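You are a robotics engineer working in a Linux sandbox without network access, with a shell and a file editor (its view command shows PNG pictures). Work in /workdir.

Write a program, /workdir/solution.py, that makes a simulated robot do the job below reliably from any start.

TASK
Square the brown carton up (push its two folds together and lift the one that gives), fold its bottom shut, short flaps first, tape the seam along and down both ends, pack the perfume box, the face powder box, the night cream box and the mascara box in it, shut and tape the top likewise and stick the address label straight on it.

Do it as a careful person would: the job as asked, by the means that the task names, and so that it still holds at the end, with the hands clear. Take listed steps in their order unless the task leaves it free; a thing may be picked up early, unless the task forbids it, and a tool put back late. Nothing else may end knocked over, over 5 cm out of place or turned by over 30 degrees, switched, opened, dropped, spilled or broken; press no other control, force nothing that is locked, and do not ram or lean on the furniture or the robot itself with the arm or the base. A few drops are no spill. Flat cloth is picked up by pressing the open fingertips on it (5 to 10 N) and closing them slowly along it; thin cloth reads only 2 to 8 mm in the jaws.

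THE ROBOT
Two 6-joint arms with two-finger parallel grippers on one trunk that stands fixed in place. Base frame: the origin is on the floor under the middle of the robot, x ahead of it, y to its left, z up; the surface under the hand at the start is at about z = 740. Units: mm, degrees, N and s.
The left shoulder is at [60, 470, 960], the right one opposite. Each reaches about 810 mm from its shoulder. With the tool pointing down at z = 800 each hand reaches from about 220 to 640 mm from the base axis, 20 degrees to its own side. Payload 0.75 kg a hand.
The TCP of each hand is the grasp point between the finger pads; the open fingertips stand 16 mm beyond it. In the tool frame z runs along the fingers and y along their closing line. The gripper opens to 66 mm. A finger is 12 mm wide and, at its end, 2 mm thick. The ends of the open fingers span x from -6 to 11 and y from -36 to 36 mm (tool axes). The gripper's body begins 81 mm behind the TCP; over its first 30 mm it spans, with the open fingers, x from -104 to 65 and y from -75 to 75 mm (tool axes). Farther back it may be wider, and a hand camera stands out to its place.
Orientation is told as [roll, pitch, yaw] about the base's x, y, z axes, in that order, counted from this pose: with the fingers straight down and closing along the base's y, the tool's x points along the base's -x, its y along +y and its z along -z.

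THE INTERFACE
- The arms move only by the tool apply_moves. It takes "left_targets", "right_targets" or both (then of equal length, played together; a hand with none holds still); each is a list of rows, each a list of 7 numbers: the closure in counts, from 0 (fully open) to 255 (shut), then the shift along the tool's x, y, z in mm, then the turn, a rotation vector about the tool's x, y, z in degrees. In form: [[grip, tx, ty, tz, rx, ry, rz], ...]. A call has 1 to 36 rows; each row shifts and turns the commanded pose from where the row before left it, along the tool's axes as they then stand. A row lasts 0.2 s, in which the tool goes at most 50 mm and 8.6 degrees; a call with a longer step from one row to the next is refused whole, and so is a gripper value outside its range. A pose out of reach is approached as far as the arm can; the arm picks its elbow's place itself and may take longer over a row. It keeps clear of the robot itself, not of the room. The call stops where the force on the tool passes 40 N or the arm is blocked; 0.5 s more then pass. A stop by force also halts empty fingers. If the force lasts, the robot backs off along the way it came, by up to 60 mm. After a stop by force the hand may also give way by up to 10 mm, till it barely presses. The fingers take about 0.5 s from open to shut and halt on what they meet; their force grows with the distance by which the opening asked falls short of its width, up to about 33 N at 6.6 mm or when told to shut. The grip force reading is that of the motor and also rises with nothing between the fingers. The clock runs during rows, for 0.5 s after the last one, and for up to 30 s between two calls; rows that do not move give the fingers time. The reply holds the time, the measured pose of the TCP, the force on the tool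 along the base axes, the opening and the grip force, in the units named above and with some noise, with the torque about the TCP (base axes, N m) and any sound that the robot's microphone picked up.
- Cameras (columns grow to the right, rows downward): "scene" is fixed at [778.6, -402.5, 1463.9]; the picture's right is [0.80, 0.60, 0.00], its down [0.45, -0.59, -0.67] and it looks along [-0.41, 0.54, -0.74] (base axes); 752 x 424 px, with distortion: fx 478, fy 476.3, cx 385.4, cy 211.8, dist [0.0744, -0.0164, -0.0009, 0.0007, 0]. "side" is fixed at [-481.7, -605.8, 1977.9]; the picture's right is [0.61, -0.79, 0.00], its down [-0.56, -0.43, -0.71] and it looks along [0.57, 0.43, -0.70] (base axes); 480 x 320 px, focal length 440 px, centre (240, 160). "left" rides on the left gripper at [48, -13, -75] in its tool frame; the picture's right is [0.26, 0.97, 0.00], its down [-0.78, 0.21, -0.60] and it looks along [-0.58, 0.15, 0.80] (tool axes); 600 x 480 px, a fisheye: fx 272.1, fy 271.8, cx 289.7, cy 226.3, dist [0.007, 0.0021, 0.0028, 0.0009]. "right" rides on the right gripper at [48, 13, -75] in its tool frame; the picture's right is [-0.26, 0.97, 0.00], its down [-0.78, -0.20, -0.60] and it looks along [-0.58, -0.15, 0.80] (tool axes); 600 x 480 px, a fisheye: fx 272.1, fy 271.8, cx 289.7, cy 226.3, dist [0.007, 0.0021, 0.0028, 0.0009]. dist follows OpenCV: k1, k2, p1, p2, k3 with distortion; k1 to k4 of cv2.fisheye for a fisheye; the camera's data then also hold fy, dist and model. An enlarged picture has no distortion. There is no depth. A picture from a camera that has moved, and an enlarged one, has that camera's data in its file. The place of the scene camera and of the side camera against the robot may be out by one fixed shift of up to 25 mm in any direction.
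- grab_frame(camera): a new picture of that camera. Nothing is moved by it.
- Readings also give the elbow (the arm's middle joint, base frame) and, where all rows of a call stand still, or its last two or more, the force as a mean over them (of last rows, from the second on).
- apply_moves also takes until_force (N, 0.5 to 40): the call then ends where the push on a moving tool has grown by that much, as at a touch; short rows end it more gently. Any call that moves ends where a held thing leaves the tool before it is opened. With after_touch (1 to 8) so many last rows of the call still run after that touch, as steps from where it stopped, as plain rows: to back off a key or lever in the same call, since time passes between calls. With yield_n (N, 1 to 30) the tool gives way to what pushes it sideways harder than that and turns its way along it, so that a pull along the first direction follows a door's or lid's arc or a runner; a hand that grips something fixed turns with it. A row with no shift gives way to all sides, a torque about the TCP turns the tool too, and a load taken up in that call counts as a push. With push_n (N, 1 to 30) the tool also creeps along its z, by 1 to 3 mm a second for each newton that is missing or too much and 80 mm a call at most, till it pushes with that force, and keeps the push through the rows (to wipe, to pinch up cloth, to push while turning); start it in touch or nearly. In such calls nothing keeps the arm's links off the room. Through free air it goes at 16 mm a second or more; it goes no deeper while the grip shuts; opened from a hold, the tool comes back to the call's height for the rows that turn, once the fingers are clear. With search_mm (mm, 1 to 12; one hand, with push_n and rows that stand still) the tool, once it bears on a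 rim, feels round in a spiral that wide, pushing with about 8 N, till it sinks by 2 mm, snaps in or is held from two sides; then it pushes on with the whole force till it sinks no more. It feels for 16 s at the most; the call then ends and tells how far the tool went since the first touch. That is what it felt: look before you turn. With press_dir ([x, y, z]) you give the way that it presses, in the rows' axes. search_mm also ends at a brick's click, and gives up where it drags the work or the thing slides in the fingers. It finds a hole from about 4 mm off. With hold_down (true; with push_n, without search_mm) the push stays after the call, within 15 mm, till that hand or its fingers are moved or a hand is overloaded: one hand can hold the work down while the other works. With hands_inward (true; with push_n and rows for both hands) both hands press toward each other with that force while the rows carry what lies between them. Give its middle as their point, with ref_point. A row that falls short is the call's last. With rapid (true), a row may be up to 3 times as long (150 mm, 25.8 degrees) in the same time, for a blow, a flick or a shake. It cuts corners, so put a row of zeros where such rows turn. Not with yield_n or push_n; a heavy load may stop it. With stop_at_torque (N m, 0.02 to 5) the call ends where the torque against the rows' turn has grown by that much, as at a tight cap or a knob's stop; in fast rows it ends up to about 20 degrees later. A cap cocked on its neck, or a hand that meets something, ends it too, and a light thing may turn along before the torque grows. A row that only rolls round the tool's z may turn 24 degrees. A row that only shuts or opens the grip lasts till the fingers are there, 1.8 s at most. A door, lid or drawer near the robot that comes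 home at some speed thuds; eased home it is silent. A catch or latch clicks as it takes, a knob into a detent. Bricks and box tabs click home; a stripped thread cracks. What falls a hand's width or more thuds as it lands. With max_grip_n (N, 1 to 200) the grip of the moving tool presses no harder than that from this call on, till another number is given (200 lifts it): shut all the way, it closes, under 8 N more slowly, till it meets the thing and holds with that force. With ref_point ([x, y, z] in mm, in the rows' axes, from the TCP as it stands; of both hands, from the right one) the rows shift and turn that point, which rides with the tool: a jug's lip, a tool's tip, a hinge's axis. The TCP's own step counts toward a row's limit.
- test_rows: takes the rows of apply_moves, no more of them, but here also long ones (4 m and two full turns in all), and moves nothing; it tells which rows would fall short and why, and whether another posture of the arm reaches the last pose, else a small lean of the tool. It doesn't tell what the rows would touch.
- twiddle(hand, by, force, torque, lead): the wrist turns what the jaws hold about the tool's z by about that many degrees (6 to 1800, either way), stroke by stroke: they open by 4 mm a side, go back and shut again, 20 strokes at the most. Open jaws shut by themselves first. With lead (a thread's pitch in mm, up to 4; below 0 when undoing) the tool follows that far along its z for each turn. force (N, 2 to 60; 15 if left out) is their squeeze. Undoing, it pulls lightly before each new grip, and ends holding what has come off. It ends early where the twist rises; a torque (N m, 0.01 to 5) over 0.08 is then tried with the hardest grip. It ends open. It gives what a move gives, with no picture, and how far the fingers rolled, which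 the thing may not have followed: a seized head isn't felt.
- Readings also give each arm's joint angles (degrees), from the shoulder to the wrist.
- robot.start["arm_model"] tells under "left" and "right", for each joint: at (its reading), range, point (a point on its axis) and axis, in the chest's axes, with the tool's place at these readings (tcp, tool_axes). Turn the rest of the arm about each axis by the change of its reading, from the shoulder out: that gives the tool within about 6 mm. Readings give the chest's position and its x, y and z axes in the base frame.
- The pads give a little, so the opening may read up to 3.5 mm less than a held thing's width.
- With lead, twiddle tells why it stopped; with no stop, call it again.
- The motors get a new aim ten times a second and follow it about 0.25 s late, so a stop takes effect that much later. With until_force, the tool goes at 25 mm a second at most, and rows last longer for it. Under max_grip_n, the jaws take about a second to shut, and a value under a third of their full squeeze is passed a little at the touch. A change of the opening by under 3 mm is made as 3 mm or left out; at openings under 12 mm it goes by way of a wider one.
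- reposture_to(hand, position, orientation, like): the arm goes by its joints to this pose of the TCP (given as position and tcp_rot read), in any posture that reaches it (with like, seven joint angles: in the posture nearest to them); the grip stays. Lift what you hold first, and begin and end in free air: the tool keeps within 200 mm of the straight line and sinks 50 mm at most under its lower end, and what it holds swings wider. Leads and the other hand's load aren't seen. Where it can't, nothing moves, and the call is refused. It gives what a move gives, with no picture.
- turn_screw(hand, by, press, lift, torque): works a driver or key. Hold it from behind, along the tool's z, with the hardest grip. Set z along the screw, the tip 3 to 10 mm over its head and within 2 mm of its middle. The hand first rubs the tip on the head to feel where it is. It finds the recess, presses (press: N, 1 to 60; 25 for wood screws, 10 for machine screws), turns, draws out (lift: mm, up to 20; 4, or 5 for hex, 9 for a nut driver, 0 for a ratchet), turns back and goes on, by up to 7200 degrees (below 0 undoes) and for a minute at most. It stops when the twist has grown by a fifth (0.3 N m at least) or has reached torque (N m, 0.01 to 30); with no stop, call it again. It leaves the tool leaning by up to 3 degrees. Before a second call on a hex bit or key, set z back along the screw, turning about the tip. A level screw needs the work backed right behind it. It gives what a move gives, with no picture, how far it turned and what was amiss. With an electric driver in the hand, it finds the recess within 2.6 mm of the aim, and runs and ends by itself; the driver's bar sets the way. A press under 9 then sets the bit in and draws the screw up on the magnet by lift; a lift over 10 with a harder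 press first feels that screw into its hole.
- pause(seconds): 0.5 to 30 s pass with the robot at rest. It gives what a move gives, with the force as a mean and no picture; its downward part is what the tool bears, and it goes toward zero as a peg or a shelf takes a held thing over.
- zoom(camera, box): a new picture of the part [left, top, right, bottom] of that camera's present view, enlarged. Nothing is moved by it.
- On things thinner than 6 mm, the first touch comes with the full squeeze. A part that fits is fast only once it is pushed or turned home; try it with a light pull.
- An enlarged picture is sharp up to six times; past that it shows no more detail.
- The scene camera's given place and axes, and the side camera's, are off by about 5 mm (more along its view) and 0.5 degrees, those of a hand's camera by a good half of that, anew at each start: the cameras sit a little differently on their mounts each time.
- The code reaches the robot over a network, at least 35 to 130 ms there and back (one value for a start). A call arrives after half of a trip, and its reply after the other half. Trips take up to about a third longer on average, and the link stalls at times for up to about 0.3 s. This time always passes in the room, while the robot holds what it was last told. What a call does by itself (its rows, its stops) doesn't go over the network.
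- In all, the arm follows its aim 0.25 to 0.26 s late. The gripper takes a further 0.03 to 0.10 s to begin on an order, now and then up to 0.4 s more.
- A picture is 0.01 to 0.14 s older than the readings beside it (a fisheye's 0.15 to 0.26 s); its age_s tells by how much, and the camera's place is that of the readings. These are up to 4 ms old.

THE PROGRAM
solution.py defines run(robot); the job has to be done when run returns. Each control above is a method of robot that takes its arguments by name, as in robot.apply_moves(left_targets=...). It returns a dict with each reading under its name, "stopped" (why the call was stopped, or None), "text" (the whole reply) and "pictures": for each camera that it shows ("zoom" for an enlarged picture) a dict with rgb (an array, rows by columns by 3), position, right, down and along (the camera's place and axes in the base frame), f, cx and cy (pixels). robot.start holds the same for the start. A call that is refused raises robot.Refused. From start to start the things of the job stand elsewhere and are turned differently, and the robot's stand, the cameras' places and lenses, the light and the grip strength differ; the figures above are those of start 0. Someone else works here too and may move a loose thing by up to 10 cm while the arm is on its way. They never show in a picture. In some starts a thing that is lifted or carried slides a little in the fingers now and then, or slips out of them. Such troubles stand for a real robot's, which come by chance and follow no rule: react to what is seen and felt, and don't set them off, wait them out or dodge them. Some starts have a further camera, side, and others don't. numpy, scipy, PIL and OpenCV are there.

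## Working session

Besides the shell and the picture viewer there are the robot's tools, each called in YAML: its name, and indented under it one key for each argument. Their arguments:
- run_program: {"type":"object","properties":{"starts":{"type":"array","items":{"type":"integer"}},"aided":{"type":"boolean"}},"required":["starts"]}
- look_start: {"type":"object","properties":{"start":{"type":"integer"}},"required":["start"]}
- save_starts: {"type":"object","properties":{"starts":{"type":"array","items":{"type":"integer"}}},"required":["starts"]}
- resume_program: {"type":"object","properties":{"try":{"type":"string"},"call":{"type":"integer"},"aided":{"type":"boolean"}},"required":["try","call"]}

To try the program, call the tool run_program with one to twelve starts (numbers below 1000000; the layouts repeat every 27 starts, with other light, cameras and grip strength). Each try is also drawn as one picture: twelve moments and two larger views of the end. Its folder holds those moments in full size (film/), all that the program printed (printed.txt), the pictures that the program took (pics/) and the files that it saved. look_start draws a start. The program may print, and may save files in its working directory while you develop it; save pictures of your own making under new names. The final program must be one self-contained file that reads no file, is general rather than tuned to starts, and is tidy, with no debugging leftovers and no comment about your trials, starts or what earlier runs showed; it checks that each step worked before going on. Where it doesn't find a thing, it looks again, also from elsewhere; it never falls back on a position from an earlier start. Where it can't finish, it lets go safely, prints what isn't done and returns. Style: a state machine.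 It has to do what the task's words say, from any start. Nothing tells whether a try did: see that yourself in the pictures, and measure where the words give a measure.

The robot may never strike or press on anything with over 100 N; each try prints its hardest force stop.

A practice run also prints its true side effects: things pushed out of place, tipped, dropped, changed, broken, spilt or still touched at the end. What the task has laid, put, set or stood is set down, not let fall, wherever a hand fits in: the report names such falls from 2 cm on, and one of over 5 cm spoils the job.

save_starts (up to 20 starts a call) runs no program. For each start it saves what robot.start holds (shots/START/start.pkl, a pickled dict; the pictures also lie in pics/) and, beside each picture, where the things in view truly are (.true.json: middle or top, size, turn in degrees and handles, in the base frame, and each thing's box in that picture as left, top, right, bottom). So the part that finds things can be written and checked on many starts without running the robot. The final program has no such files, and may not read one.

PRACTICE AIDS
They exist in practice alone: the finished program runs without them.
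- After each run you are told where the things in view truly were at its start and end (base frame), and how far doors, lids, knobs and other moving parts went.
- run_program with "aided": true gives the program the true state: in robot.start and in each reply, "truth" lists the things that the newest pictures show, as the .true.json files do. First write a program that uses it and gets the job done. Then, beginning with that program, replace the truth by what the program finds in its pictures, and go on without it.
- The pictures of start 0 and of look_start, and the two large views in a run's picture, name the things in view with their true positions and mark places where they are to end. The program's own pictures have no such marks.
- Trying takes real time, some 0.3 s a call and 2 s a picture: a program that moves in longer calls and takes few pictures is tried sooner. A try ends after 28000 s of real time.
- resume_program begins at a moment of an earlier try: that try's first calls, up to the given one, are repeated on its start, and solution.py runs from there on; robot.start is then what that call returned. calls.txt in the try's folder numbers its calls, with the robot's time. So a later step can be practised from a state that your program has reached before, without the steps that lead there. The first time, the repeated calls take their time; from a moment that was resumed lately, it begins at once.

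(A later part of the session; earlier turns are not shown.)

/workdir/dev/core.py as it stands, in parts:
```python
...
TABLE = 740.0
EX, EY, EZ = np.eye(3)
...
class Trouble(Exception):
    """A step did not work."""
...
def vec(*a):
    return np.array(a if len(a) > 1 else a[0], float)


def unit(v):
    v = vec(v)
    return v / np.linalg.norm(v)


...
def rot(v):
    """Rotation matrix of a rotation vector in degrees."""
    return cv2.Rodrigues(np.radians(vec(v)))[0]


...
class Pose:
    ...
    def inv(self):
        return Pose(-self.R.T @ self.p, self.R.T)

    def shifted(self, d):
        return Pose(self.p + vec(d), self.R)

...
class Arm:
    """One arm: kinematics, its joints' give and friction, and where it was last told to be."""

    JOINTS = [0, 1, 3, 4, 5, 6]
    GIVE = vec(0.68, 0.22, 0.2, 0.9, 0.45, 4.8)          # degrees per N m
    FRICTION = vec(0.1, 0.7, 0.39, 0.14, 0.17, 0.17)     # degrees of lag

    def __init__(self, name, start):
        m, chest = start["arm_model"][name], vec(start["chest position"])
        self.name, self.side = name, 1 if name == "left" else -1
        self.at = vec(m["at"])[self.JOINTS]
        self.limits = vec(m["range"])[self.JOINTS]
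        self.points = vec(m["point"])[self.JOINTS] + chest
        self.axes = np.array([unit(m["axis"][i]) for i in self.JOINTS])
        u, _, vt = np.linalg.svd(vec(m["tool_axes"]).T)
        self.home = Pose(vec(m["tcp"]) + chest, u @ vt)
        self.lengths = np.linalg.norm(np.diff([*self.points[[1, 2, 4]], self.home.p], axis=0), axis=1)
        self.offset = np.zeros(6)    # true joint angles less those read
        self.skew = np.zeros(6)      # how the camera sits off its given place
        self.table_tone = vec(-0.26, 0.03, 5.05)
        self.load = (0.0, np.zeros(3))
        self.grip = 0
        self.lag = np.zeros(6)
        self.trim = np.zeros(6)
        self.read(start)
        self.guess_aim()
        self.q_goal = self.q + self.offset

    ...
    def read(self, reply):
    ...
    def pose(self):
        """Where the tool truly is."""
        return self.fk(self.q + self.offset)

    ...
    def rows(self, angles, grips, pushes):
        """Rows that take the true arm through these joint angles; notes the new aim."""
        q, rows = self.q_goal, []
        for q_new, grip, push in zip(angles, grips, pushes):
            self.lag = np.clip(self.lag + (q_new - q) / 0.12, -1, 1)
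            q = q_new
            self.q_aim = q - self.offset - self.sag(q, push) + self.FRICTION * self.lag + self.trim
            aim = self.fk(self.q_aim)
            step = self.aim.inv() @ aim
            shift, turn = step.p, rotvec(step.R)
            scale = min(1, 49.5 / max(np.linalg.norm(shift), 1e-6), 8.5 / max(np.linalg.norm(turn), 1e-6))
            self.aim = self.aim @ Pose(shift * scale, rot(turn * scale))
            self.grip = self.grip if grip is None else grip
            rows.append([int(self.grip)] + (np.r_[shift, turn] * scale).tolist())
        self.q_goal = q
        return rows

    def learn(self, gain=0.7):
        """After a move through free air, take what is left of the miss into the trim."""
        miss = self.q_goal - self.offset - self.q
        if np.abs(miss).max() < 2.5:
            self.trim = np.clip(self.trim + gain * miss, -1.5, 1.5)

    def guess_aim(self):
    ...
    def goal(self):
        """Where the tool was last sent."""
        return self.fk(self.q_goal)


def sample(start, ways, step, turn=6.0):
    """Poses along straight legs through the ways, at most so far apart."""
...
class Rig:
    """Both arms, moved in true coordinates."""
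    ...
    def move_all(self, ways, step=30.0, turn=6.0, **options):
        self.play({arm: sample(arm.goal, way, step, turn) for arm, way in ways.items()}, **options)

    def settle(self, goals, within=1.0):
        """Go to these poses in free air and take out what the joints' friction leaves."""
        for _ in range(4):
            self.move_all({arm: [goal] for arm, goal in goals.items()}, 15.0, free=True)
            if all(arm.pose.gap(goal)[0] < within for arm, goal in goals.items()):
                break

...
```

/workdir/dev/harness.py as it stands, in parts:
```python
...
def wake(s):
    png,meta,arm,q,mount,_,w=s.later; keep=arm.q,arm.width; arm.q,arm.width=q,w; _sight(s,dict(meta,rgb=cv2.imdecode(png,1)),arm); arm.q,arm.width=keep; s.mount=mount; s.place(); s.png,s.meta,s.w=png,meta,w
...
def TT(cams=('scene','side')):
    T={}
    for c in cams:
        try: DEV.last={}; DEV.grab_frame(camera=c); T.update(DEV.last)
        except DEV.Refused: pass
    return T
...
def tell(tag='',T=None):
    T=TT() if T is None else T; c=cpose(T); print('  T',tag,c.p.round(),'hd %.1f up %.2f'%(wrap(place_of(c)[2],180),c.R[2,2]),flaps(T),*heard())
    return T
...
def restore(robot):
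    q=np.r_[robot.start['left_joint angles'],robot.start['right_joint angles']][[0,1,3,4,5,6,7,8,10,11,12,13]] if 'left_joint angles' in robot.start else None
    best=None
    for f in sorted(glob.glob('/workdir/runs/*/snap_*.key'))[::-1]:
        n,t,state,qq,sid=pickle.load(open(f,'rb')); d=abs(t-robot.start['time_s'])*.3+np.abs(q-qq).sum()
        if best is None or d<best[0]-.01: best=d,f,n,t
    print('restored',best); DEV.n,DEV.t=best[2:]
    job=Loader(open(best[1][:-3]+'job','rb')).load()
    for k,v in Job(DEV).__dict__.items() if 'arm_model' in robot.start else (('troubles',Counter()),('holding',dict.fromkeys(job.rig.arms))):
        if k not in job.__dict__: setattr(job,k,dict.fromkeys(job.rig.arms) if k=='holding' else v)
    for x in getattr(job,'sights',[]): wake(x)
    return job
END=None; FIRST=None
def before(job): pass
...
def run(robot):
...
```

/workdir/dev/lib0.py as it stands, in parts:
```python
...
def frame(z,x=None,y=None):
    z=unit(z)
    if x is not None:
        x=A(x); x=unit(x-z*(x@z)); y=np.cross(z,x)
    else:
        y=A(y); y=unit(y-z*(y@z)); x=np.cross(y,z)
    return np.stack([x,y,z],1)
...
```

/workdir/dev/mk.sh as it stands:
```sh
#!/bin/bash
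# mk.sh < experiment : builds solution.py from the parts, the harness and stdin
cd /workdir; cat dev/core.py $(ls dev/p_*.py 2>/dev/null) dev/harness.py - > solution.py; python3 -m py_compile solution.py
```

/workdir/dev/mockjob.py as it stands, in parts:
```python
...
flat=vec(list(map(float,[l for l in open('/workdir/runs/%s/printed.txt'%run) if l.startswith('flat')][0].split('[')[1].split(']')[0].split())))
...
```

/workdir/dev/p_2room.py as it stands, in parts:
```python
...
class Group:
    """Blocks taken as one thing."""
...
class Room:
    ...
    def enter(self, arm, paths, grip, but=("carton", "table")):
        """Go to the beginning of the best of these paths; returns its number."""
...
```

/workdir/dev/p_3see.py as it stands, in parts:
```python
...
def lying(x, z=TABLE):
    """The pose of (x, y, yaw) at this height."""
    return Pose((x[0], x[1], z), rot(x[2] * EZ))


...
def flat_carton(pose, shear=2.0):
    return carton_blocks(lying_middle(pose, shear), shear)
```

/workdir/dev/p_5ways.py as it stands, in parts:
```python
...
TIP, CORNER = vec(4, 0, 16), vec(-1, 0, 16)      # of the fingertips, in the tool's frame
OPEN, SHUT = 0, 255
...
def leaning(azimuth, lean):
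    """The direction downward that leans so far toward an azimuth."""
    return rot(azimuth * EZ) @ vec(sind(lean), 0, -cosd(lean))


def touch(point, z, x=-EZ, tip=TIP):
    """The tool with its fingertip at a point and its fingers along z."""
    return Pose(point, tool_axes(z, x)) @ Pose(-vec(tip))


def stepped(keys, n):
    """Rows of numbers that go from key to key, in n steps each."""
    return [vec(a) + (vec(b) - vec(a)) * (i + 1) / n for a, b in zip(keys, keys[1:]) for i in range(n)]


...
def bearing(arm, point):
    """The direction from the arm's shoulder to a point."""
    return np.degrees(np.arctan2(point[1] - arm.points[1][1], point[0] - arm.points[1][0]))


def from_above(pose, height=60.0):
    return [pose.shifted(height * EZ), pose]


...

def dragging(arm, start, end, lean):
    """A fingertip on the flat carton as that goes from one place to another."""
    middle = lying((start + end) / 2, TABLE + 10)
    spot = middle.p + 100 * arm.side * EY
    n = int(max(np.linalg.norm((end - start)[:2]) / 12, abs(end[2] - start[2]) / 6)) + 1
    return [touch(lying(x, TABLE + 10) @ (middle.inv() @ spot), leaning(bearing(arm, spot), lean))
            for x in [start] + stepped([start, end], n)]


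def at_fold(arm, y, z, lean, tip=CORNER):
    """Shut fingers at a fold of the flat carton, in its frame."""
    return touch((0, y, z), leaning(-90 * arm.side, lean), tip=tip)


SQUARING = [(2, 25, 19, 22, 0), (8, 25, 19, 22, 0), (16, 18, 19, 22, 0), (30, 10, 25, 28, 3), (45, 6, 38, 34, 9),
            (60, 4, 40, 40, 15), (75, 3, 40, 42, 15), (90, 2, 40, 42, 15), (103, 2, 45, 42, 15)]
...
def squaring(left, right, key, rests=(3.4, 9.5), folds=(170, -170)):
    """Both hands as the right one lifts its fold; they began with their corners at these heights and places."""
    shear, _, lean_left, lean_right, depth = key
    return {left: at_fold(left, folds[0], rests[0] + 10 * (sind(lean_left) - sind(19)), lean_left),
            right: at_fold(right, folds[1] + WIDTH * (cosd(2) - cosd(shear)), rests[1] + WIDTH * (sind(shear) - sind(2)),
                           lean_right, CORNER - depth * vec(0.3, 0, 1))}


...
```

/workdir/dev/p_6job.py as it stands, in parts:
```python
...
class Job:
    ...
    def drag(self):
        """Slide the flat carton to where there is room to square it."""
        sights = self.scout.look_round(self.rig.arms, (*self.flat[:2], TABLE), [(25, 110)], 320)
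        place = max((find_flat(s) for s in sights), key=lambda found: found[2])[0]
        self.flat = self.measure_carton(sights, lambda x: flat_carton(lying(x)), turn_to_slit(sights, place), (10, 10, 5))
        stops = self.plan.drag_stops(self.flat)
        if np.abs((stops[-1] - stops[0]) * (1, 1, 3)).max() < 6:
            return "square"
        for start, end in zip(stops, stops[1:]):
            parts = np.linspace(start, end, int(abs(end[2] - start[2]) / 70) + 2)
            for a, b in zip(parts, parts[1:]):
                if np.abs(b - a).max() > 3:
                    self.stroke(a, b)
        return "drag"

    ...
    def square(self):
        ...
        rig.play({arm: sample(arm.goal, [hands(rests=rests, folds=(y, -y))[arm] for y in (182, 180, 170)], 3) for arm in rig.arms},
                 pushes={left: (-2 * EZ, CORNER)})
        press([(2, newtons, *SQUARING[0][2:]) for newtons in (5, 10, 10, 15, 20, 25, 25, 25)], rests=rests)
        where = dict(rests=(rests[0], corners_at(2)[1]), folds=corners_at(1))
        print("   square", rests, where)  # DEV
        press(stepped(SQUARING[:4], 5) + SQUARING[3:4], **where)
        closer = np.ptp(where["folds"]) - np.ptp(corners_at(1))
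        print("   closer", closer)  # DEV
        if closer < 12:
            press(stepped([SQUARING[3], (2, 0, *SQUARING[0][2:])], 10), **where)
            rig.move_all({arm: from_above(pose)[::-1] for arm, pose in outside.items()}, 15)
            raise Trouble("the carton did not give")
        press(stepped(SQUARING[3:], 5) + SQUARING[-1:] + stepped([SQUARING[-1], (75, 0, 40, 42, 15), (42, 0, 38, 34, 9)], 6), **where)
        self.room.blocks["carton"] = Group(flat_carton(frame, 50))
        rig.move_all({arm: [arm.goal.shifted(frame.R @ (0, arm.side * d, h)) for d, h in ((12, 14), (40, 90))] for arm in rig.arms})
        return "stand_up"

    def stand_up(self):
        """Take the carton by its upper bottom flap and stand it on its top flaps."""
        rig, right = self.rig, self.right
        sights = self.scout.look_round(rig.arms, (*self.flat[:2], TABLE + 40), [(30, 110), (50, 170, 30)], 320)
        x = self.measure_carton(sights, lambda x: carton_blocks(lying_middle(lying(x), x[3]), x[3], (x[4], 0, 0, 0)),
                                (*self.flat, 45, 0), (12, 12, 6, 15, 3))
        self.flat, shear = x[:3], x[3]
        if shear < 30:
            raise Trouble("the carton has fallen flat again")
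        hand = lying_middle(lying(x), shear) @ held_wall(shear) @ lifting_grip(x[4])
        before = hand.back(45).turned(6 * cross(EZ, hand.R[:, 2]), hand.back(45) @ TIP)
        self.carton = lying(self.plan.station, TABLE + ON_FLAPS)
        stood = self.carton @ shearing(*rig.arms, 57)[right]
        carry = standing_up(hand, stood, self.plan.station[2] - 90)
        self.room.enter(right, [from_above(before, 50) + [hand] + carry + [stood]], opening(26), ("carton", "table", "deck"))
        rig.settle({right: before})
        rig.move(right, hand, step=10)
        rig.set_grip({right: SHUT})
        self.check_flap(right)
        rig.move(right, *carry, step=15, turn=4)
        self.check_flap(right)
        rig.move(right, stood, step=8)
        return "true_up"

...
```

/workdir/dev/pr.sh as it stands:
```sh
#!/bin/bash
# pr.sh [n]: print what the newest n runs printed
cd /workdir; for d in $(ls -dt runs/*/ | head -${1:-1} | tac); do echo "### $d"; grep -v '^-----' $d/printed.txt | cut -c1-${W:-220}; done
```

View /workdir/runs/077_start6/film.png

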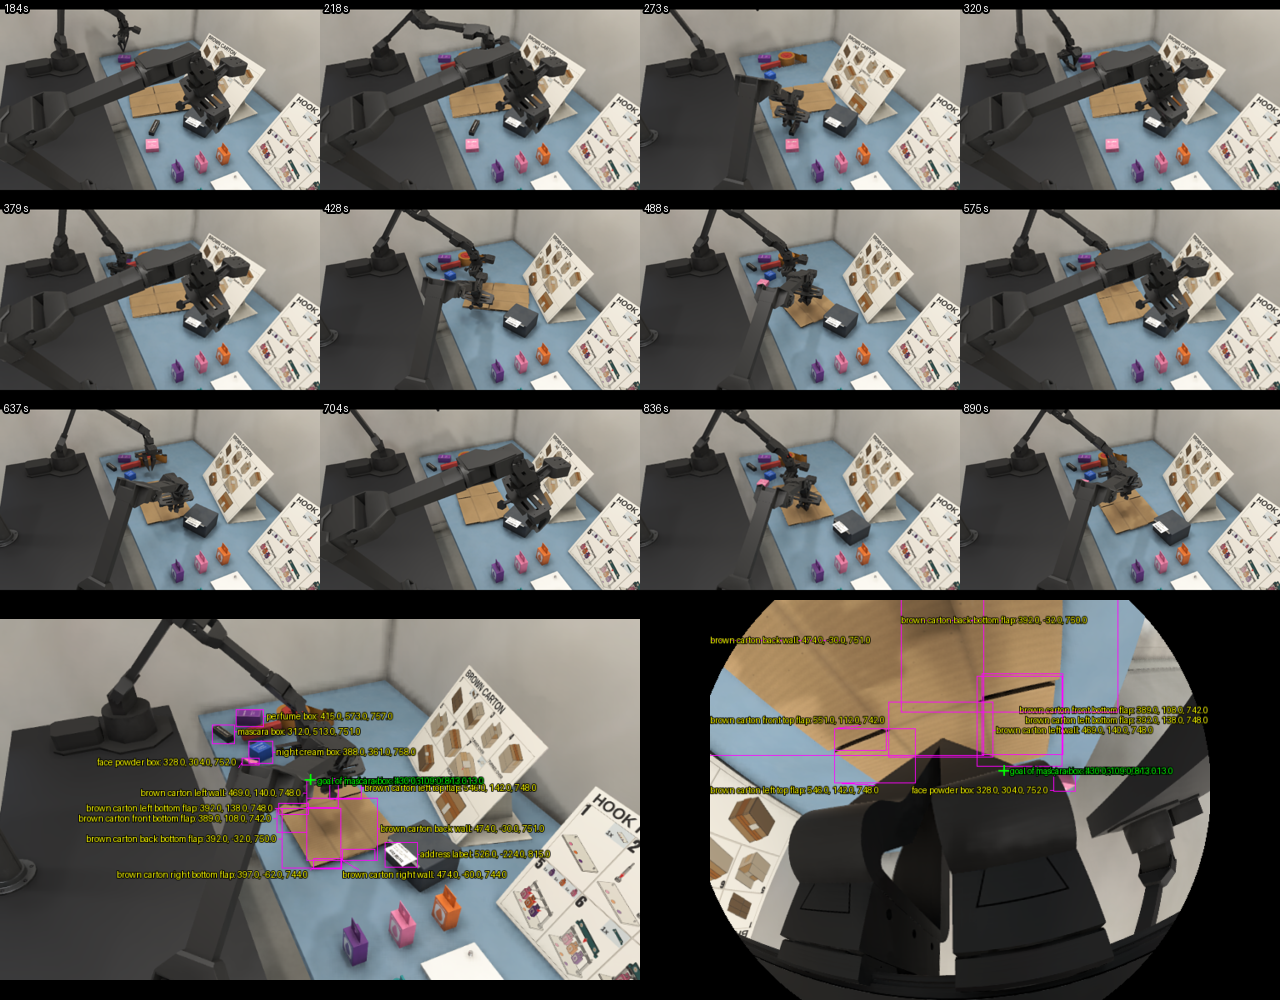

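```bash
cd /workdir; awk '/^def run/{p=1} p' runs/032_start1/solution.py; grep -v '^-----' runs/032_start1/printed.txt | cut -c1-230 | head -50
```

```text
def run(robot):
    g=mkrig(robot); L,R=g.arms
    box=[170,60,520,330]; C=(-1,0,16); X=460
    # drag
    p=Pose((395,60,752),tool_axes((0,0,-1),y=(0,1,0))).back(16)
    go(g,L,p.shifted((0,0,50)),0); g.move(L,p,step=12,push=((0,0,-7),(4,0,16))); g.move(L,p.shifted((X-395,0,0)),step=12,push=((0,0,-7),(4,0,16)))
    g.move(L,p.shifted((X-395,0,70)),grip=255); T=truth(g,'scene',box,0); print(walls(T))
    def tl(y,z,t): return Pose((X,y,z),tool_axes((0,-sind(t),-cosd(t)),y=(1,0,0)))@Pose(-vec(C))
    def tr(y,z,t): return Pose((X,y,z),tool_axes((0,sind(t),-cosd(t)),y=(-1,0,0)))@Pose(-vec(C))
    y0=T['c left wall']['centre'][1]+70; a,b=19,22
    l0=tl(y0+12,740+11*sind(a),a); r0=tr(y0-352,740+11*sind(b),b)
    go(g,L,l0.shifted((0,0,60))); go(g,R,r0.shifted((0,0,60)),255)
    g.move_both([l0.shifted((0,0,12))],[r0.shifted((0,0,12))],step=15,free=True)
    g.play({L:sample(L.goal,[l0],4)+[l0]*2,R:sample(R.goal,[r0],4)+[r0]*2},pushes={L:((0,0,-8),C),R:((0,0,-8),C)})
    zl,zr=(L.pose@C)[2],(R.pose@C)[2]; print(zl,zr)
    l1=tl(y0,zl,a); r1=tr(y0-340,zr+5.7,b)
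    g.play({L:sample(L.goal,[l1],3),R:sample(R.goal,[r1.shifted((0,-10,0)),r1],3)},pushes={L:((0,0,-2),C)})
    for F in (10,25):
        g.play({L:[l1]*3,R:[r1]*3},pushes={L:((0,-F,-2),C),R:((0,F,0),C)}); print(F,L.pose@C,R.pose@C,truth(g,'scene',box,0)['c left wall']['now'])
    tip=R.pose@C; tl0=L.pose@C
    def arc(t): return tr(tip[1]+140*(cosd(2)-cosd(t)),tip[2]+140*(sind(t)-sind(2)),b)
    a0=2
    for t,F,lam in ((8,25,19),(16,18,19),(30,10,25),(45,6,38),(60,4,40),(75,3,40),(90,2,40),(103,2,45)):
        P={L:((0,-F,-3),C),R:((0,F,0),C)}; l2=tl(tl0[1],zl+11*(sind(lam)-sind(a)),lam)
        s=g.play({L:[L.goal.toward(l2,x) for x in np.linspace(0,1,6)[1:]],R:[arc(x) for x in np.linspace(a0,t,6)[1:]]+[arc(t)]},pushes=P); a0=t
        T=truth(g,'scene',box,0); print(t,F,s,L.pose.p-l2.p,R.pose.p-arc(t).p,L.force,R.force,flaps(T))
    g.play({R:[arc(x) for x in np.linspace(a0,40,12)]}); T=truth(g,'scene',box,0); print(flaps(T))
    g.move_both([L.goal.shifted((0,10,10)),L.goal.shifted((-40,60,160))],[R.goal.shifted((0,-15,20)),R.goal.shifted((-60,-40,80))])
    T=TT(g); print(flaps(T),walls(T))
    end()
{'left wall': ([462.0, 136.0, 748.0], 2.0), 'back wall': ([452.0, -34.0, 751.0], 178.0), 'right wall': ([450.0, -64.0, 744.0], 2.0)}
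744.6652845315695 742.6721299440029
10 [463.9 212.5 745.1] [ 457.5 -129.5  748.3] 2.0
25 [464.1 211.5 745.1] [ 458.4 -130.5  748.7] 2.9
8 25 None [2.8 0.3 0.4] [-0.4  0.3 -4.4] [ 7.4 21.2 -2. ] [ -0.6 -24.8  -1.6] bb=0.0 bt=0.0 bw=172.8 fb=0.0 lb=-0.0 lt=0.0 lw=7.2 rb=-0.0 rt=-0.0 rw=7.2
16 18 None [1.9 0.1 0.5] [ 1.6  0.6 -1.3] [ 4.1 13.7 -4.1] [ -0.1 -16.2  -0.6] bb=0.0 bt=0.0 bw=163.5 fb=0.0 lb=-0.0 lt=0.0 lw=16.5 rb=-0.0 rt=-0.0 rw=16.5
30 10 None [-0.6 -1.   0.4] [1.4 1.2 1.4] [ 4.7  8.  -1.6] [ 0.8 -9.7  0.9] bb=0.0 bt=0.0 bw=147.9 fb=0.0 lb=-0.0 lt=0.0 lw=32.2 rb=-0.0 rt=-0.0 rw=32.1
45 6 None [-0.4 -1.1  0.4] [0.5 2.5 0.9] [-0.3  6.2  2.8] [-1.6 -7.2  1.2] bb=0.0 bt=0.0 bw=132.0 lb=-0.0 lt=0.0 lw=48.0 rb=-0.0 rt=-0.0 rw=48.0
60 4 None [-1.  -2.2  1.6] [-1.9  3.9  1.2] [0.5 3.6 4.2] [-4.9 -7.7  1.5] bb=0.0 bw=115.2 fb=0.0 lb=-0.0 lt=0.0 lw=64.8 rb=-0.0 rt=-0.0 rw=64.8
75 3 None [-1.5 -2.2  1.7] [-3.6  4.8 -0.1] [-0.1  2.   4.4] [-5.5 -7.7  0.4] bb=0.0 bw=99.6 fb=0.0 lb=-0.0 lt=0.0 lw=80.4 rb=-0.0 rt=-0.0 rw=80.4
90 2 None [-2.2 -2.2  1.7] [-3.1  3.4 -1. ] [-1.9  2.4  6.9] [-6.5 -9.6  0. ] bb=0.0 bt=0.0 bw=85.1 lb=-0.0 lt=0.0 lw=94.9 rb=-0.0 rt=-0.0 rw=94.9
103 2 None [-1.6 -4.5  5. ] [-4.   3.8  0.5] [-3.5  1.2 10.6] [-6.3 -9.4  0.8] bb=0.0 bt=0.0 bw=71.8 lb=-0.0 lt=0.0 lw=108.2 rb=-0.0 rt=-0.0 rw=108.2
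bb=0.0 bw=140.4 fb=0.7 lb=-0.0 lt=0.0 lw=39.6 rb=-0.0 rt=-0.0 rw=39.6
bb=0.0 bt=0.0 bw=140.5 lb=-0.0 lt=0.0 lw=39.5 rb=-0.0 rt=-0.0 rw=39.5 {'': ([463.0, 112.0, 742.0], None), 'right wall': ([463.0, -44.0, 787.0], 39.5), 'back wall': ([463.0, 4.0, 835.0], 140.5), 'left wall': ([463.0, 159.0, 790.0],
```

```bash
cd /workdir; sed -n '/^34[0-9]\|^35[0-6]\|^39[0-9]/p' runs/077_start6/calls.txt | cut -c1-260 | head -40
```

```text
340 611.6 s pause
341 611.7 s grab_frame
342 611.7 s grab_frame
343 616.2 s apply_moves
344 620.3 s apply_moves
345 621.6 s apply_moves
346 623.0 s apply_moves
347 624.8 s apply_moves
348 626.7 s apply_moves
349 628.8 s apply_moves
350 630.1 s pause
351 631.1 s apply_moves
352 632.8 s apply_moves
353 633.8 s apply_moves
354 635.5 s apply_moves
355 636.6 s pause
356 636.6 s grab_frame
390 710.5 s apply_moves
391 715.1 s apply_moves
392 716.5 s apply_moves
393 717.2 s apply_moves
394 718.0 s apply_moves
395 718.7 s apply_moves
396 720.5 s apply_moves
397 722.4 s apply_moves
398 724.6 s apply_moves
399 728.3 s apply_moves
```

```bash
cd /workdir
dev/mk.sh <<'E'
END='stand_up'
def before(j):
    global END
    rig=j.rig; frame=lying(j.flat); _play=Rig.play
    def play(s,*a,**k):
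        try: _play(s,*a,**k)
        finally: print('     ',DEV.n,*[(frame.inv()@x.pose@CORNER) for x in s.arms],'goal',*[(frame.inv()@x.goal@CORNER) for x in s.arms],'F',*[x.force.round() for x in s.arms], s.right.trim)
    Rig.play=play
    T=TT(); print(T['c']['centre'],T['c']['size'],frame@vec(0,70,2))
def after(j):
    global END; END=j.state; tell()
E
true
```

```text
(no output)
```

resume_program:
  try: "077_start6"
  call: 388
  aided: true

```text
start 6: the program ran to its end; ended at 735 s after 20 calls; force stops 0; side effects: none; picture: runs/078_start6/film.png
truly, at the start (base frame, mm): brown carton middle [414.0, 111.0, 742.0], turned -11.0 degrees; perfume box middle [448.0, 323.0, 757.0], turned 32.0 degrees; brown carton inside top [406.0, 72.0, 813.0], turned -11.0 degrees; face powder box middle [319.0, -188.0, 752.0], turned -19.0 degrees; night cream box middle [650.0, 291.0, 758.0], turned -28.0 degrees; mascara box middle [366.0, -92.0, 751.0], turned 139.0 degrees; address label middle [512.0, -186.0, 815.0], turned -61.0 degrees; brown carton left top flap middle [400.0, 193.0, 748.0], turned to 0.0 degrees (shut 90.0, open 0.0); brown carton front top flap middle [430.0, 191.0, 742.0], turned to 0.0 degrees (shut 90.0, open 0.0); brown carton left wall middle [385.0, 117.0, 748.0], turned to 2.0 degrees (shut 90.0, open 0.0); brown carton left bottom flap middle [369.0, 41.0, 748.0], turned to 0.0 degrees (shut 90.0, open 0.0); brown carton front bottom flap middle [398.0, 31.0, 742.0], turned to 0.0 degrees (shut 90.0, open 0.0); brown carton back top flap middle [567.0, 163.0, 751.0], turned to 0.0 degrees (shut 90.0, open 0.0); brown carton back wall middle [551.0, 83.0, 751.0], turned to 178.0 degrees (shut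 90.0, open 0.0); brown carton back bottom flap middle [535.0, 4.0, 751.0], turned to 0.0 degrees (shut 90.0, open 0.0); red tape gun middle [507.0, 484.0, 769.0], turned 6.0 degrees
truly, at the end (base frame, mm): perfume box middle [415.0, 573.0, 757.0], turned 65.0 degrees; brown carton inside top [439.0, 166.0, 813.0], turned -96.0 degrees; face powder box middle [328.0, 304.0, 752.0], turned 138.0 degrees; night cream box middle [388.0, 361.0, 758.0], turned 21.0 degrees; mascara box middle [312.0, 513.0, 751.0], turned -161.0 degrees; address label middle [512.0, -187.0, 815.0], turned -61.0 degrees; brown carton left wall middle [482.0, 191.0, 748.0], turned to 2.0 degrees (shut 90.0, open 0.0); brown carton left bottom flap middle [405.0, 200.0, 748.0], turned to 0.2 degrees (shut 90.0, open 0.0); brown carton left top flap middle [559.0, 183.0, 748.0], turned to 0.3 degrees (shut 90.0, open 0.0); brown carton front bottom flap middle [398.0, 171.0, 742.0], turned to 0.0 degrees (shut 90.0, open 0.0); brown carton front top flap middle [559.0, 152.0, 742.0], turned to 0.0 degrees (shut 90.0, open 0.0); brown carton back wall middle [463.0, 22.0, 751.0], turned to 178.0 degrees (shut 90.0, open 0.0); brown carton right wall middle [459.0, -8.0, 744.0], turned to 2.0 degrees (shut 90.0, open 0.0); brown carton right bottom flap middle [382.0, 1.0, 744.0], turned to -0.0 degrees (shut 90.0, open 0.0); brown carton back bottom flap middle [382.0, 32.0, 750.0], turned to 0.5 degrees (shut 90.0, open 0.0); brown carton right top flap middle [536.0, -16.0, 744.0], turned to 0.3 degrees (shut 90.0, open 0.0)
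truly, parts that move: brown carton left top flap turns from 90 (shut) to 0 (open) degrees: 0 at the start, 0 to 0.5 on the way, 0.3 at the end; brown carton front top flap turns from 90 (shut) to 0 (open) degrees: 0 at the start, 0 to 0 on the way, 0 at the end; brown carton left wall turns from 90 (shut) to 0 (open) degrees: 2 at the start, 2 to 3.5 on the way, 2 at the end; brown carton left bottom flap turns from 90 (shut) to 0 (open) degrees: 0 at the start, 0 to 0.4 on the way, 0.2 at the end; brown carton front bottom flap turns from 90 (shut) to 0 (open) degrees: 0 at the start, 0 to 0 on the way, 0 at the end; brown carton back top flap turns from 90 (shut) to 0 (open) degrees: 0 at the start, -0.2 to 0 on the way, -0.1 at the end; brown carton back wall turns from 90 (shut) to 0 (open) degrees: 178 at the start, 176.5 to 178 on the way, 178 at the end; brown carton back bottom flap turns from 90 (shut) to 0 (open) degrees: 0 at the start, 0 to 0.6 on the way, 0.5 at the end
7.2 -91.9  89.3] goal [-7.2 89.1 88.8] [  -0.  -107.    84.1] F [ 0. -2. -3.] [ 4.  4. -1.] [-0.  -0.6 -0.1 -0.4  0.2  0.6]
      403 [-3.9 89.5 99. ] [ -13.6 -111.   158.7] goal [-7.2 89.1 88.8] [ -16.8 -108.9  159.8] F [-0. -0. -3.] [ 1.  1. -4.] [-0.  -0.6 -0.1 -0.4  0.2  0.6]
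  T  [471.  97. 749.] hd 88.5 up 0.10 bb=0 bw=178 fb=0 ft=0 lb=0 lt=0 lw=2 rb=0 rw=2
== end at drag (call 406, 735 s)
------------------------------------------------------------------------------------------------------------------------------------------------------------------------------------------------------------------------------------------------------------------------------------------------------------------------------------------------------------------------------------------------------------------------------------------------------------------------------------------------------------------------------------------------------------------------------------------------------------------------------------------------------------------------------------------------------------------------------------------------------------------------------------------------------------------------------------------------------------------------------------------------------------------------------------------------------------------------------------------------------------------------------------------------------------------------------------------------------------------------------------------------------------------------------------------------------------------------------------------------------------------------------------------------------------------------------------------------------------------------------------------------------------------------------------------------------------------------------------------------------------------------------------------------------------------------------------------------------------------------------------------------------------------------------------------------------------------------------------------------------------------------------------------------------------------------------------------------------------------------------------------------------------------------------------------------------------------------------------------------------------------------------------------------------------------------------------------------------------------------------------------------------------------------------------
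```

```bash
cd /workdir; dev/pr.sh
```

```text
### runs/078_start6/
restored (np.float64(0.4949242261056075), '/workdir/runs/077_start6/snap_386.key', 386, 704.4)
[482.0, 163.0, 742.0] [200.0, 91.0, 4.0] [479.9 160.4 742. ]
== square (call 388, 704 s)
   enter left 0 [ 16.  33.  92.  23.  54. -94.] [   7.   46.   93.   57.   57. -129.] 21
      389 [ -2.2 182.   62.2] [ -19.8 -569.5  374.2] goal [ -0.  182.   63.4] [ -20.7 -567.3  372. ] F [-4.  2.  1.] [3. 0. 2.] [ 0.5 -0.   0.  -0.2 -0.   0.4]
   enter right 0 [ 38.  37.  85.  22.  44. -59.] [ 47.  57.  42.  31.  49. -50.] 2
      390 [ -2.1 181.9  62.2] [  40.2 -504.   462.8] goal [ -0.  182.   63.4] [  39.2 -504.1  468. ] F [-4.  0.  2.] [-2.  1. -2.] [ 0.4 -0.1 -0.5 -0.1  0.3  0.2]
      391 [ -2.1 181.9  62.2] [  -0.2 -179.7   63.7] goal [ -0.  182.   63.4] [  -0.  -182.    63.8] F [-3.  1.  1.] [1. 0. 2.] [ 0.3 -0.3 -0.3 -0.2  0.3  0.4]
      392 [ -4.3 181.5  11.4] [  -1.  -180.4   16.4] goal [ -0.  182.   15.4] [  -0.  -182.    15.8] F [-4.  0.  2.] [-0. -0.  2.] [ 0.2 -0.3 -0.1 -0.2  0.2  0.2]
      393 [ -1.4 181.1  11.3] [  -1.5 -180.9   14.9] goal [ -0.  182.   15.4] [  -0.  -182.    15.8] F [ 0. -0. -0.] [1. 0. 1.] [ 0.1 -0.4 -0.  -0.2  0.1  0. ]
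      394 [ -1.3 181.1  11.3] [  -0.9 -181.2   14.7] goal [ -0.  182.   15.4] [  -0.  -182.    15.8] F [ 1.  0. -0.] [2. 1. 1.] [ 0.  -0.5  0.  -0.4  0.1  0.4]
      395 [ -0.7 182.4  11.3] [  -1.  -182.4   13.8] goal [ -0.  182.   15.4] [  -0.  -182.    15.8] F [ 3. -1. -2.] [2. 1. 0.] [-0.  -0.6 -0.1 -0.4  0.2  0.6]
      396 [ -0.1 184.1   4.7] [  -3.4 -186.4    3.1] goal [ -0.  182.    3.4] [  -0.  -182.     3.8] F [-1.  0.  2.] [-7. -6. 14.] [-0.  -0.6 -0.1 -0.4  0.2  0.6]
      397 [  3.7 171.8   8.7] [   5.2 -172.4   12.6] goal [ -0.  170.    4.7] [  -0.  -170.     8.8] F [-2.  1.  0.] [-4. -3.  1.] [-0.  -0.6 -0.1 -0.4  0.2  0.6]
      398 [-19.  101.9  13.9] [ -37.4 -126.3   22.1] goal [ -0.  170.    4.7] [  -0.  -170.     8.8] F [ 3. -0.  0.] [-1. -1. -1.] [-0.  -0.6 -0.1 -0.4  0.2  0.6]
   square [4.7 8.8] {'rests': (np.float64(4.6543802564835595), np.float64(22.078098654379737)), 'folds': array([ 101.9, -126.3])}
      399 [-7.6 74.7 17.1] [-17.2 -91.9  89.3] goal [ -0.  101.9   5.6] [  -0.  -107.    84.1] F [ 1. -0.  0.] [ 3.  3. -2.] [-0.  -0.6 -0.1 -0.4  0.2  0.6]
   closer 61.6388548392367
      399 [-7.6 74.7 17.1] [-17.2 -91.9  89.3] goal [ -0.  101.9   5.6] [  -0.  -107.    84.1] F [ 1. -0.  0.] [ 3.  3. -2.] [-0.  -0.6 -0.1 -0.4  0.2  0.6]
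square: the right arm does not reach [474. 112. 894.]
      401 [-3.9 89.4 98.9] [-17.2 -91.9  89.3] goal [-7.2 89.1 88.8] [  -0.  -107.    84.1] F [ 0. -2. -3.] [ 4.  4. -1.] [-0.  -0.6 -0.1 -0.4  0.2  0.6]
      403 [-3.9 89.5 99. ] [ -13.6 -111.   158.7] goal [-7.2 89.1 88.8] [ -16.8 -108.9  159.8] F [-0. -0. -3.] [ 1.  1. -4.] [-0.  -0.6 -0.1 -0.4  0.2  0.6]
  T  [471.  97. 749.] hd 88.5 up 0.10 bb=0 bw=178 fb=0 ft=0 lb=0 lt=0 lw=2 rb=0 rw=2
== end at drag (call 406, 735 s)
```

```bash
cd /workdir; python3 - <<'E'
import re
p='dev/core.py'; s=open(p).read()
s=s.replace('''    FRICTION = vec(0.1, 0.7, 0.39, 0.14, 0.17, 0.17)     # degrees of lag
''','''''')
s=s.replace('''        self.lag = np.zeros(6)
        self.trim = np.zeros(6)
''','''        self.friction = vec(0.1, 0.65, 0.39, 0.14, 0.17, 0.17)      # degrees by which a moving joint trails
        self.lag = np.zeros(6)      # the way each joint last moved
        self.trim = np.zeros(6)
''')
s=s.replace("self.FRICTION * self.lag","self.friction * self.lag")
s=s.replace('''    def learn(self, gain=0.7):
        """After a move through free air, take what is left of the miss into the trim."""
        miss = self.q_goal - self.offset - self.q
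        if np.abs(miss).max() < 2.5:
            self.trim = np.clip(self.trim + gain * miss, -1.5, 1.5)
''','''    def learn(self):
        """After a move through free air, put what is left of the miss down to trim and friction."""
        miss = self.q_goal - self.offset - self.q
        if np.abs(miss).max() < 2.5:
            print("   learn", self.name, (miss * 100).round(), self.lag, (self.trim * 100).round(), (self.friction * 100).round()) if LOUD else 0  # DEV
            moved = np.abs(self.lag) == 1
            self.trim = np.clip(self.trim + 0.5 * miss * moved, -1.5, 1.5)
            self.friction = np.clip(self.friction + 0.25 * miss * moved * self.lag, 0, 1.5)
            self.lag = np.where(np.abs(miss) > 0.05, np.sign(miss), self.lag)
''')
open(p,'w').write(s)
p='dev/harness.py'; s=open(p).read()
s=s.replace("END=None; FIRST=None","END=None; FIRST=None; LOUD=False")
s=s.replace("    for x in getattr(job,'sights',[]): wake(x)","    for x in getattr(job,'sights',[]): wake(x)\n    for a in job.rig.arms:\n        if not hasattr(a,'friction'): a.friction=vec(0.1, 0.65, 0.39, 0.14, 0.17, 0.17)")
open(p,'w').write(s)

p='dev/p_5ways.py'; s=open(p).read()
a=s.index('def dragging'); b=s.index('def at_fold')
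s=s[:a]+'''def dragging(arm, start, end, offset, lean):
    """A fingertip on the flat carton, this far off its middle at half way, as that goes from one place to another."""
    middle = lying((start + end) / 2, TABLE + 10)
    spot = middle.p + offset
    n = int(max(np.linalg.norm((end - start)[:2]) / 12, abs(end[2] - start[2]) / 6)) + 1
    return [touch(lying(x, TABLE + 10) @ (middle.inv() @ spot), leaning(bearing(arm, spot), lean))
            for x in [start] + stepped([start, end], n)]


'''+s[b:]
open(p,'w').write(s)

p='dev/p_6job.py'; s=open(p).read()
a=s.index('        for start, end in zip(stops, stops[1:]):'); b=s.index('    def stand_up')
s=s[:a]+'''        goal = next(stop for stop in stops[1:] if np.abs((stop - self.flat) * (1, 1, 3)).max() >= 6)
        self.stroke(self.flat, self.flat + (goal - self.flat) / (int(abs(goal[2] - self.flat[2]) / 60) + 1))
        return "drag"

    def stroke(self, start, end):
        """Press two fingertips on the flat carton and move it; a single one can only shift it."""
        rig, tracks = self.rig, {}
        offsets = {self.left: 100 * EY, self.right: -100 * rot(bearing(self.right, (start + end) / 2) * EZ) @ EX}
        slack = {arm: min(map(arm.slack, dragging(arm, start, end, offsets[arm], 13))) for arm in rig.arms}
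        if min(slack.values()) < 10:
            offsets, end = {max(slack, key=slack.get): np.zeros(3)}, vec(*self.plan.square[:2], start[2])
        for arm, offset in offsets.items():
            options = [dragging(arm, start, end, offset, lean) for lean in (13, 3)]
            tracks[arm] = options[self.room.enter(arm, [from_above(t[0], 40) + t[1:] for t in options], SHUT)]
        rig.move_all({arm: [track[0].shifted(4 * EZ)] for arm, track in tracks.items()}, 12)
        rig.play({arm: track[:1] * 3 + track[1:] + track[-1:] for arm, track in tracks.items()},
                 pushes={arm: [(-newtons * EZ, TIP) for newtons in (3, 6, 8)]
                         + [(3 * unit(b.p - a.p) - 8 * EZ, TIP) for a, b in zip(track, track[1:])]
                         for arm, track in tracks.items()})
        self.flat, self.room.blocks["carton"] = end, Group(flat_carton(lying(end)))
        rig.move_all({arm: [track[-1].shifted(d * EZ) for d in (4, 40)] for arm, track in tracks.items()}, 15)

    def square(self):
        """Push the carton's folds together and lift the right one, till its walls have been past square."""
        rig, frame, left, right = self.rig, lying(self.flat), self.left, self.right

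        def hands(key=SQUARING[0], **where):
            return {arm: frame @ pose for arm, pose in squaring(left, right, key, **where).items()}

        def corners_at(axis):
            return vec([(frame.inv() @ arm.pose @ CORNER)[axis] for arm in rig.arms])

        def press(keys, **where):
            rig.play({arm: [hands(key, **where)[arm] for key in keys] for arm in rig.arms},
                     pushes={arm: [(frame.R @ (0, -arm.side * key[1], -4 * (arm is left)), CORNER) for key in keys]
                             for arm in rig.arms})

        def flat_keys(*pushes):
            return [(2, newtons, *SQUARING[0][2:]) for newtons in pushes]

        outside = hands(rests=(3.4, 3.8), folds=(182, -182))
        for arm in rig.arms:
            self.room.enter(arm, [from_above(outside[arm]) + [hands(key)[arm] for key in SQUARING]], SHUT)
        rig.settle({arm: pose.shifted(12 * EZ) for arm, pose in outside.items()}, 1.5)
        rig.play({arm: sample(arm.goal, [pose] * 3, 4) for arm, pose in outside.items()},
                 pushes=dict.fromkeys(rig.arms, (-8 * EZ, CORNER)))
        wanted = corners_at(2) + (0, 5.4)      # the left corner stays on the table, the right one meets its fold's hinge
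        rests = wanted.copy()
        for _ in range(6):
            rig.play({arm: sample(arm.goal, [hands(rests=rests, folds=(y, -y))[arm] for y in (182, 170)], 3) for arm in rig.arms},
                     pushes={left: (-5 * EZ, CORNER)})
            press(flat_keys(2, 4, 4), rests=rests)
            miss = corners_at(2) - wanted
            print("   meet", miss, corners_at(1))  # DEV
            if np.abs(miss).max() < 1.5:
                break
            rests -= 0.8 * miss
        else:
            raise Trouble("the fingers do not meet the folds")
        for pushes in ((7, 10, 10), (14, 18, 22, 25, 25, 25)):
            press(flat_keys(*pushes), rests=rests)
            if np.ptp(corners_at(1)) < 328:
                raise Trouble("a finger has slipped off its fold")
        where = dict(rests=(rests[0], corners_at(2)[1]), folds=corners_at(1))
        press(stepped(SQUARING[:4], 5) + SQUARING[3:4], **where)
        closer = np.ptp(where["folds"]) - np.ptp(corners_at(1))
        print("   closer", closer, where)  # DEV
        if not 12 < closer < 36:
            press(stepped([SQUARING[3], *flat_keys(0)], 10), **where)
            raise Trouble("the carton did not give")
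        press(stepped(SQUARING[3:], 5) + SQUARING[-1:] + stepped([SQUARING[-1], (75, 0, 40, 42, 15), (42, 0, 38, 34, 9)], 6), **where)
        self.room.blocks["carton"] = Group(flat_carton(frame, 50))
        rig.move_all({arm: [arm.goal.shifted(frame.R @ (0, arm.side * d, h)) for d, h in ((12, 14), (40, 90))] for arm in rig.arms})
        return "stand_up"

'''+s[b:]
open(p,'w').write(s)
E
grep -n FRICTION dev/*.py | grep -v core_old | head
dev/mk.sh <<'E'
END='fold_short_flaps'; LOUD=True
def before(j):
    rig=j.rig; frame=lying(j.flat); _play=Rig.play
    def play(s,*a,**k):
        try: _play(s,*a,**k)
        finally:
            if j.state=='square': print('     ',DEV.n,*[(frame.inv()@x.pose@CORNER) for x in s.arms],'goal',*[(frame.inv()@x.goal@CORNER) for x in s.arms],'F',*[x.force.round() for x in s.arms])
    Rig.play=play
def after(j):
    global END
    if j.troubles.total()>T0[0]: END=j.state
    tell()
T0=[1]
E
sed -i 's/if closer < 12:/if not 12 < closer < 36:/' dev/mj.sh; cat dev/mj.sh; cat dev/mockjob.py dev/stubs.py
```

```text
#!/bin/bash
# mj.sh run : mock the current solution.py (checks that need physics are disabled)
cd /workdir; cp solution.py /tmp/keep.py; sed -i 's/if not 12 < closer < 36:/if False:/' solution.py; python3 dev/mockjob.py $1 2>&1 | cut -c1-200; cp /tmp/keep.py solution.py
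"""mock the job from a recorded survey with perception stubbed"""
import sys,os; sys.path.insert(0,'/workdir/dev'); import mock,time,pickle,numpy as np; os.makedirs('/tmp/mock',exist_ok=True); os.chdir('/tmp/mock')
run=sys.argv[1]; n=int(run.split('start')[1])%27
M=mock.load(); G=M.__getitem__; r=mock.Mock(M,n); vec=G('vec')
O={}; exec(open('/workdir/dev/ol.py').read(),O); S,A=O['shots'](run,'survey')
flat=vec(list(map(float,[l for l in open('/workdir/runs/%s/printed.txt'%run) if l.startswith('flat')][0].split('[')[1].split(']')[0].split())))
def before(j):
    j.flat=flat; j.sights=S; j.room.blocks.update(things=None,poster=None); j.find_things(); j.state='clear'
    M['fit_box']=lambda name,s,g,z=0:(g,1,0); M['find_flat']=lambda s:(j.flat,0,1); M['turn_to_slit']=lambda s,p:p
    M['fit']=lambda s,shape,g,*a,**k:(vec(g),1,vec(g)*0); M['Sight']=lambda p,a:None
    G('Job').check_held=lambda *a:None; G('Job').check_flap=lambda *a:None
    exec(open('/workdir/dev/stubs.py').read(),M)
M['before']=before; M['snapshot']=lambda j:None; M['tell']=lambda *a,**k:None; M['after']=lambda j:None; M['run'](r)
_sag=Arm.sag; Arm.sag=lambda s,q,push=None:_sag(s,q)
```

resume_program:
  try: "077_start6"
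  call: 388
  aided: true

```text
start 6: the program ran to its end; ended at 738 s after 22 calls; force stops 0; side effects: none; picture: runs/079_start6/film.png
truly, at the start (base frame, mm): brown carton middle [414.0, 111.0, 742.0], turned -11.0 degrees; perfume box middle [448.0, 323.0, 757.0], turned 32.0 degrees; brown carton inside top [406.0, 72.0, 813.0], turned -11.0 degrees; face powder box middle [319.0, -188.0, 752.0], turned -19.0 degrees; night cream box middle [650.0, 291.0, 758.0], turned -28.0 degrees; mascara box middle [366.0, -92.0, 751.0], turned 139.0 degrees; address label middle [512.0, -186.0, 815.0], turned -61.0 degrees; brown carton left top flap middle [400.0, 193.0, 748.0], turned to 0.0 degrees (shut 90.0, open 0.0); brown carton front top flap middle [430.0, 191.0, 742.0], turned to 0.0 degrees (shut 90.0, open 0.0); brown carton left wall middle [385.0, 117.0, 748.0], turned to 2.0 degrees (shut 90.0, open 0.0); brown carton left bottom flap middle [369.0, 41.0, 748.0], turned to 0.0 degrees (shut 90.0, open 0.0); brown carton front bottom flap middle [398.0, 31.0, 742.0], turned to 0.0 degrees (shut 90.0, open 0.0); brown carton back top flap middle [567.0, 163.0, 751.0], turned to 0.0 degrees (shut 90.0, open 0.0); brown carton back wall middle [551.0, 83.0, 751.0], turned to 178.0 degrees (shut 90.0, open 0.0); brown carton back bottom flap middle [535.0, 4.0, 751.0], turned to 0.0 degrees (shut 90.0, open 0.0); red tape gun middle [507.0, 484.0, 769.0], turned 6.0 degrees
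truly, at the end (base frame, mm): brown carton middle [488.0, 168.0, 742.0], turned -97.0 degrees; perfume box middle [415.0, 573.0, 757.0], turned 65.0 degrees; brown carton inside top [449.0, 173.0, 813.0], turned -97.0 degrees; face powder box middle [328.0, 304.0, 752.0], turned 138.0 degrees; night cream box middle [388.0, 361.0, 758.0], turned 21.0 degrees; mascara box middle [312.0, 513.0, 751.0], turned -161.0 degrees; address label middle [512.0, -187.0, 815.0], turned -61.0 degrees; brown carton left wall middle [491.0, 198.0, 748.0], turned to 2.0 degrees (shut 90.0, open 0.0); brown carton right wall middle [468.0, -1.0, 744.0], turned to 2.0 degrees (shut 90.0, open 0.0); brown carton left bottom flap middle [414.0, 207.0, 748.0], turned to 0.2 degrees (shut 90.0, open 0.0); brown carton left top flap middle [568.0, 189.0, 748.0], turned to 0.3 degrees (shut 90.0, open 0.0); label feeder middle [567.0, -156.0, 777.0], turned -61.0 degrees; brown carton right bottom flap middle [391.0, 8.0, 744.0], turned to -0.0 degrees (shut 90.0, open 0.0); brown carton back wall middle [472.0, 29.0, 751.0], turned to 178.0 degrees (shut 90.0, open 0.0); brown carton right top flap middle [545.0, -10.0, 744.0], turned to 0.3 degrees (shut 90.0, open 0.0); brown carton front bottom flap middle [407.0, 177.0, 742.0], turned to 0.0 degrees (shut 90.0, open 0.0)
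truly, parts that move: brown carton left top flap turns from 90 (shut) to 0 (open) degrees: 0 at the start, 0 to 0.3 on the way, 0.3 at the end; brown carton front top flap turns from 90 (shut) to 0 (open) degrees: 0 at the start, 0 to 0 on the way, 0 at the end; brown carton left wall turns from 90 (shut) to 0 (open) degrees: 2 at the start, 2 to 2 on the way, 2 at the end; brown carton left bottom flap turns from 90 (shut) to 0 (open) degrees: 0 at the start, 0 to 0.2 on the way, 0.2 at the end; brown carton front bottom flap turns from 90 (shut) to 0 (open) degrees: 0 at the start, 0 to 0 on the way, 0 at the end; brown carton back top flap turns from 90 (shut) to 0 (open) degrees: 0 at the start, -0.2 to 0 on the way, -0.2 at the end; brown carton back wall turns from 90 (shut) to 0 (open) degrees: 178 at the start, 178 to 178 on the way, 178 at the end; brown carton back bottom flap turns from 90 (shut) to 0 (open) degrees: 0 at the start, 0 to 0.5 on the way, 0.5 at the end
d (hand on something o]
      401 [  1.8 176.3   4. ] [   2.7 -166.8    9.2] goal [  1.8 176.3   4. ] [   2.7 -166.8    9.2] F [-3.  1.  0.] [-2. -2. -0.]
square: stopped in row 6 (left hand): the arm was blocked (hand on something outside); the commanded pose is now the measured one
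  T  [482. 104. 752.] hd 78.3 up -0.25 bw=178 fb=0 lb=0 lt=0 lw=2 rb=0 rt=0 rw=2
== end at drag (call 408, 738 s)
------------------------------------------------------------------------------------------------------------------------------------------------------------------------------------------------------------------------------------------------------------------------------------------------------------------------------------------------------------------------------------------------------------------------------------------------------------------------------------------------------------------------------------------------------------------------------------------------------------------------------------------------------------------------------------------------------------------------------------------------------------------------------------------------------------------------------------------------------------------------------------------------------------------------------------------------------------------------------------------------------------------------------------------------------------------------------------------------------------------------------------------------------------------------------------------------------------------------------------------------------------------------------------------------------------------------------------------------------------------------------------------------------------------------------------------------------------------------------------------------------------------------------------------------------------------------------------------------------------------------------------------------------------------------------------------------------------------------------------------------------------------------------------------------------------------------------------------------------------------------------------------------------------------------------------------------------------------------------------------------------------------------------------------------------------------------------------------------------------------------------------------------------------------------------------
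```

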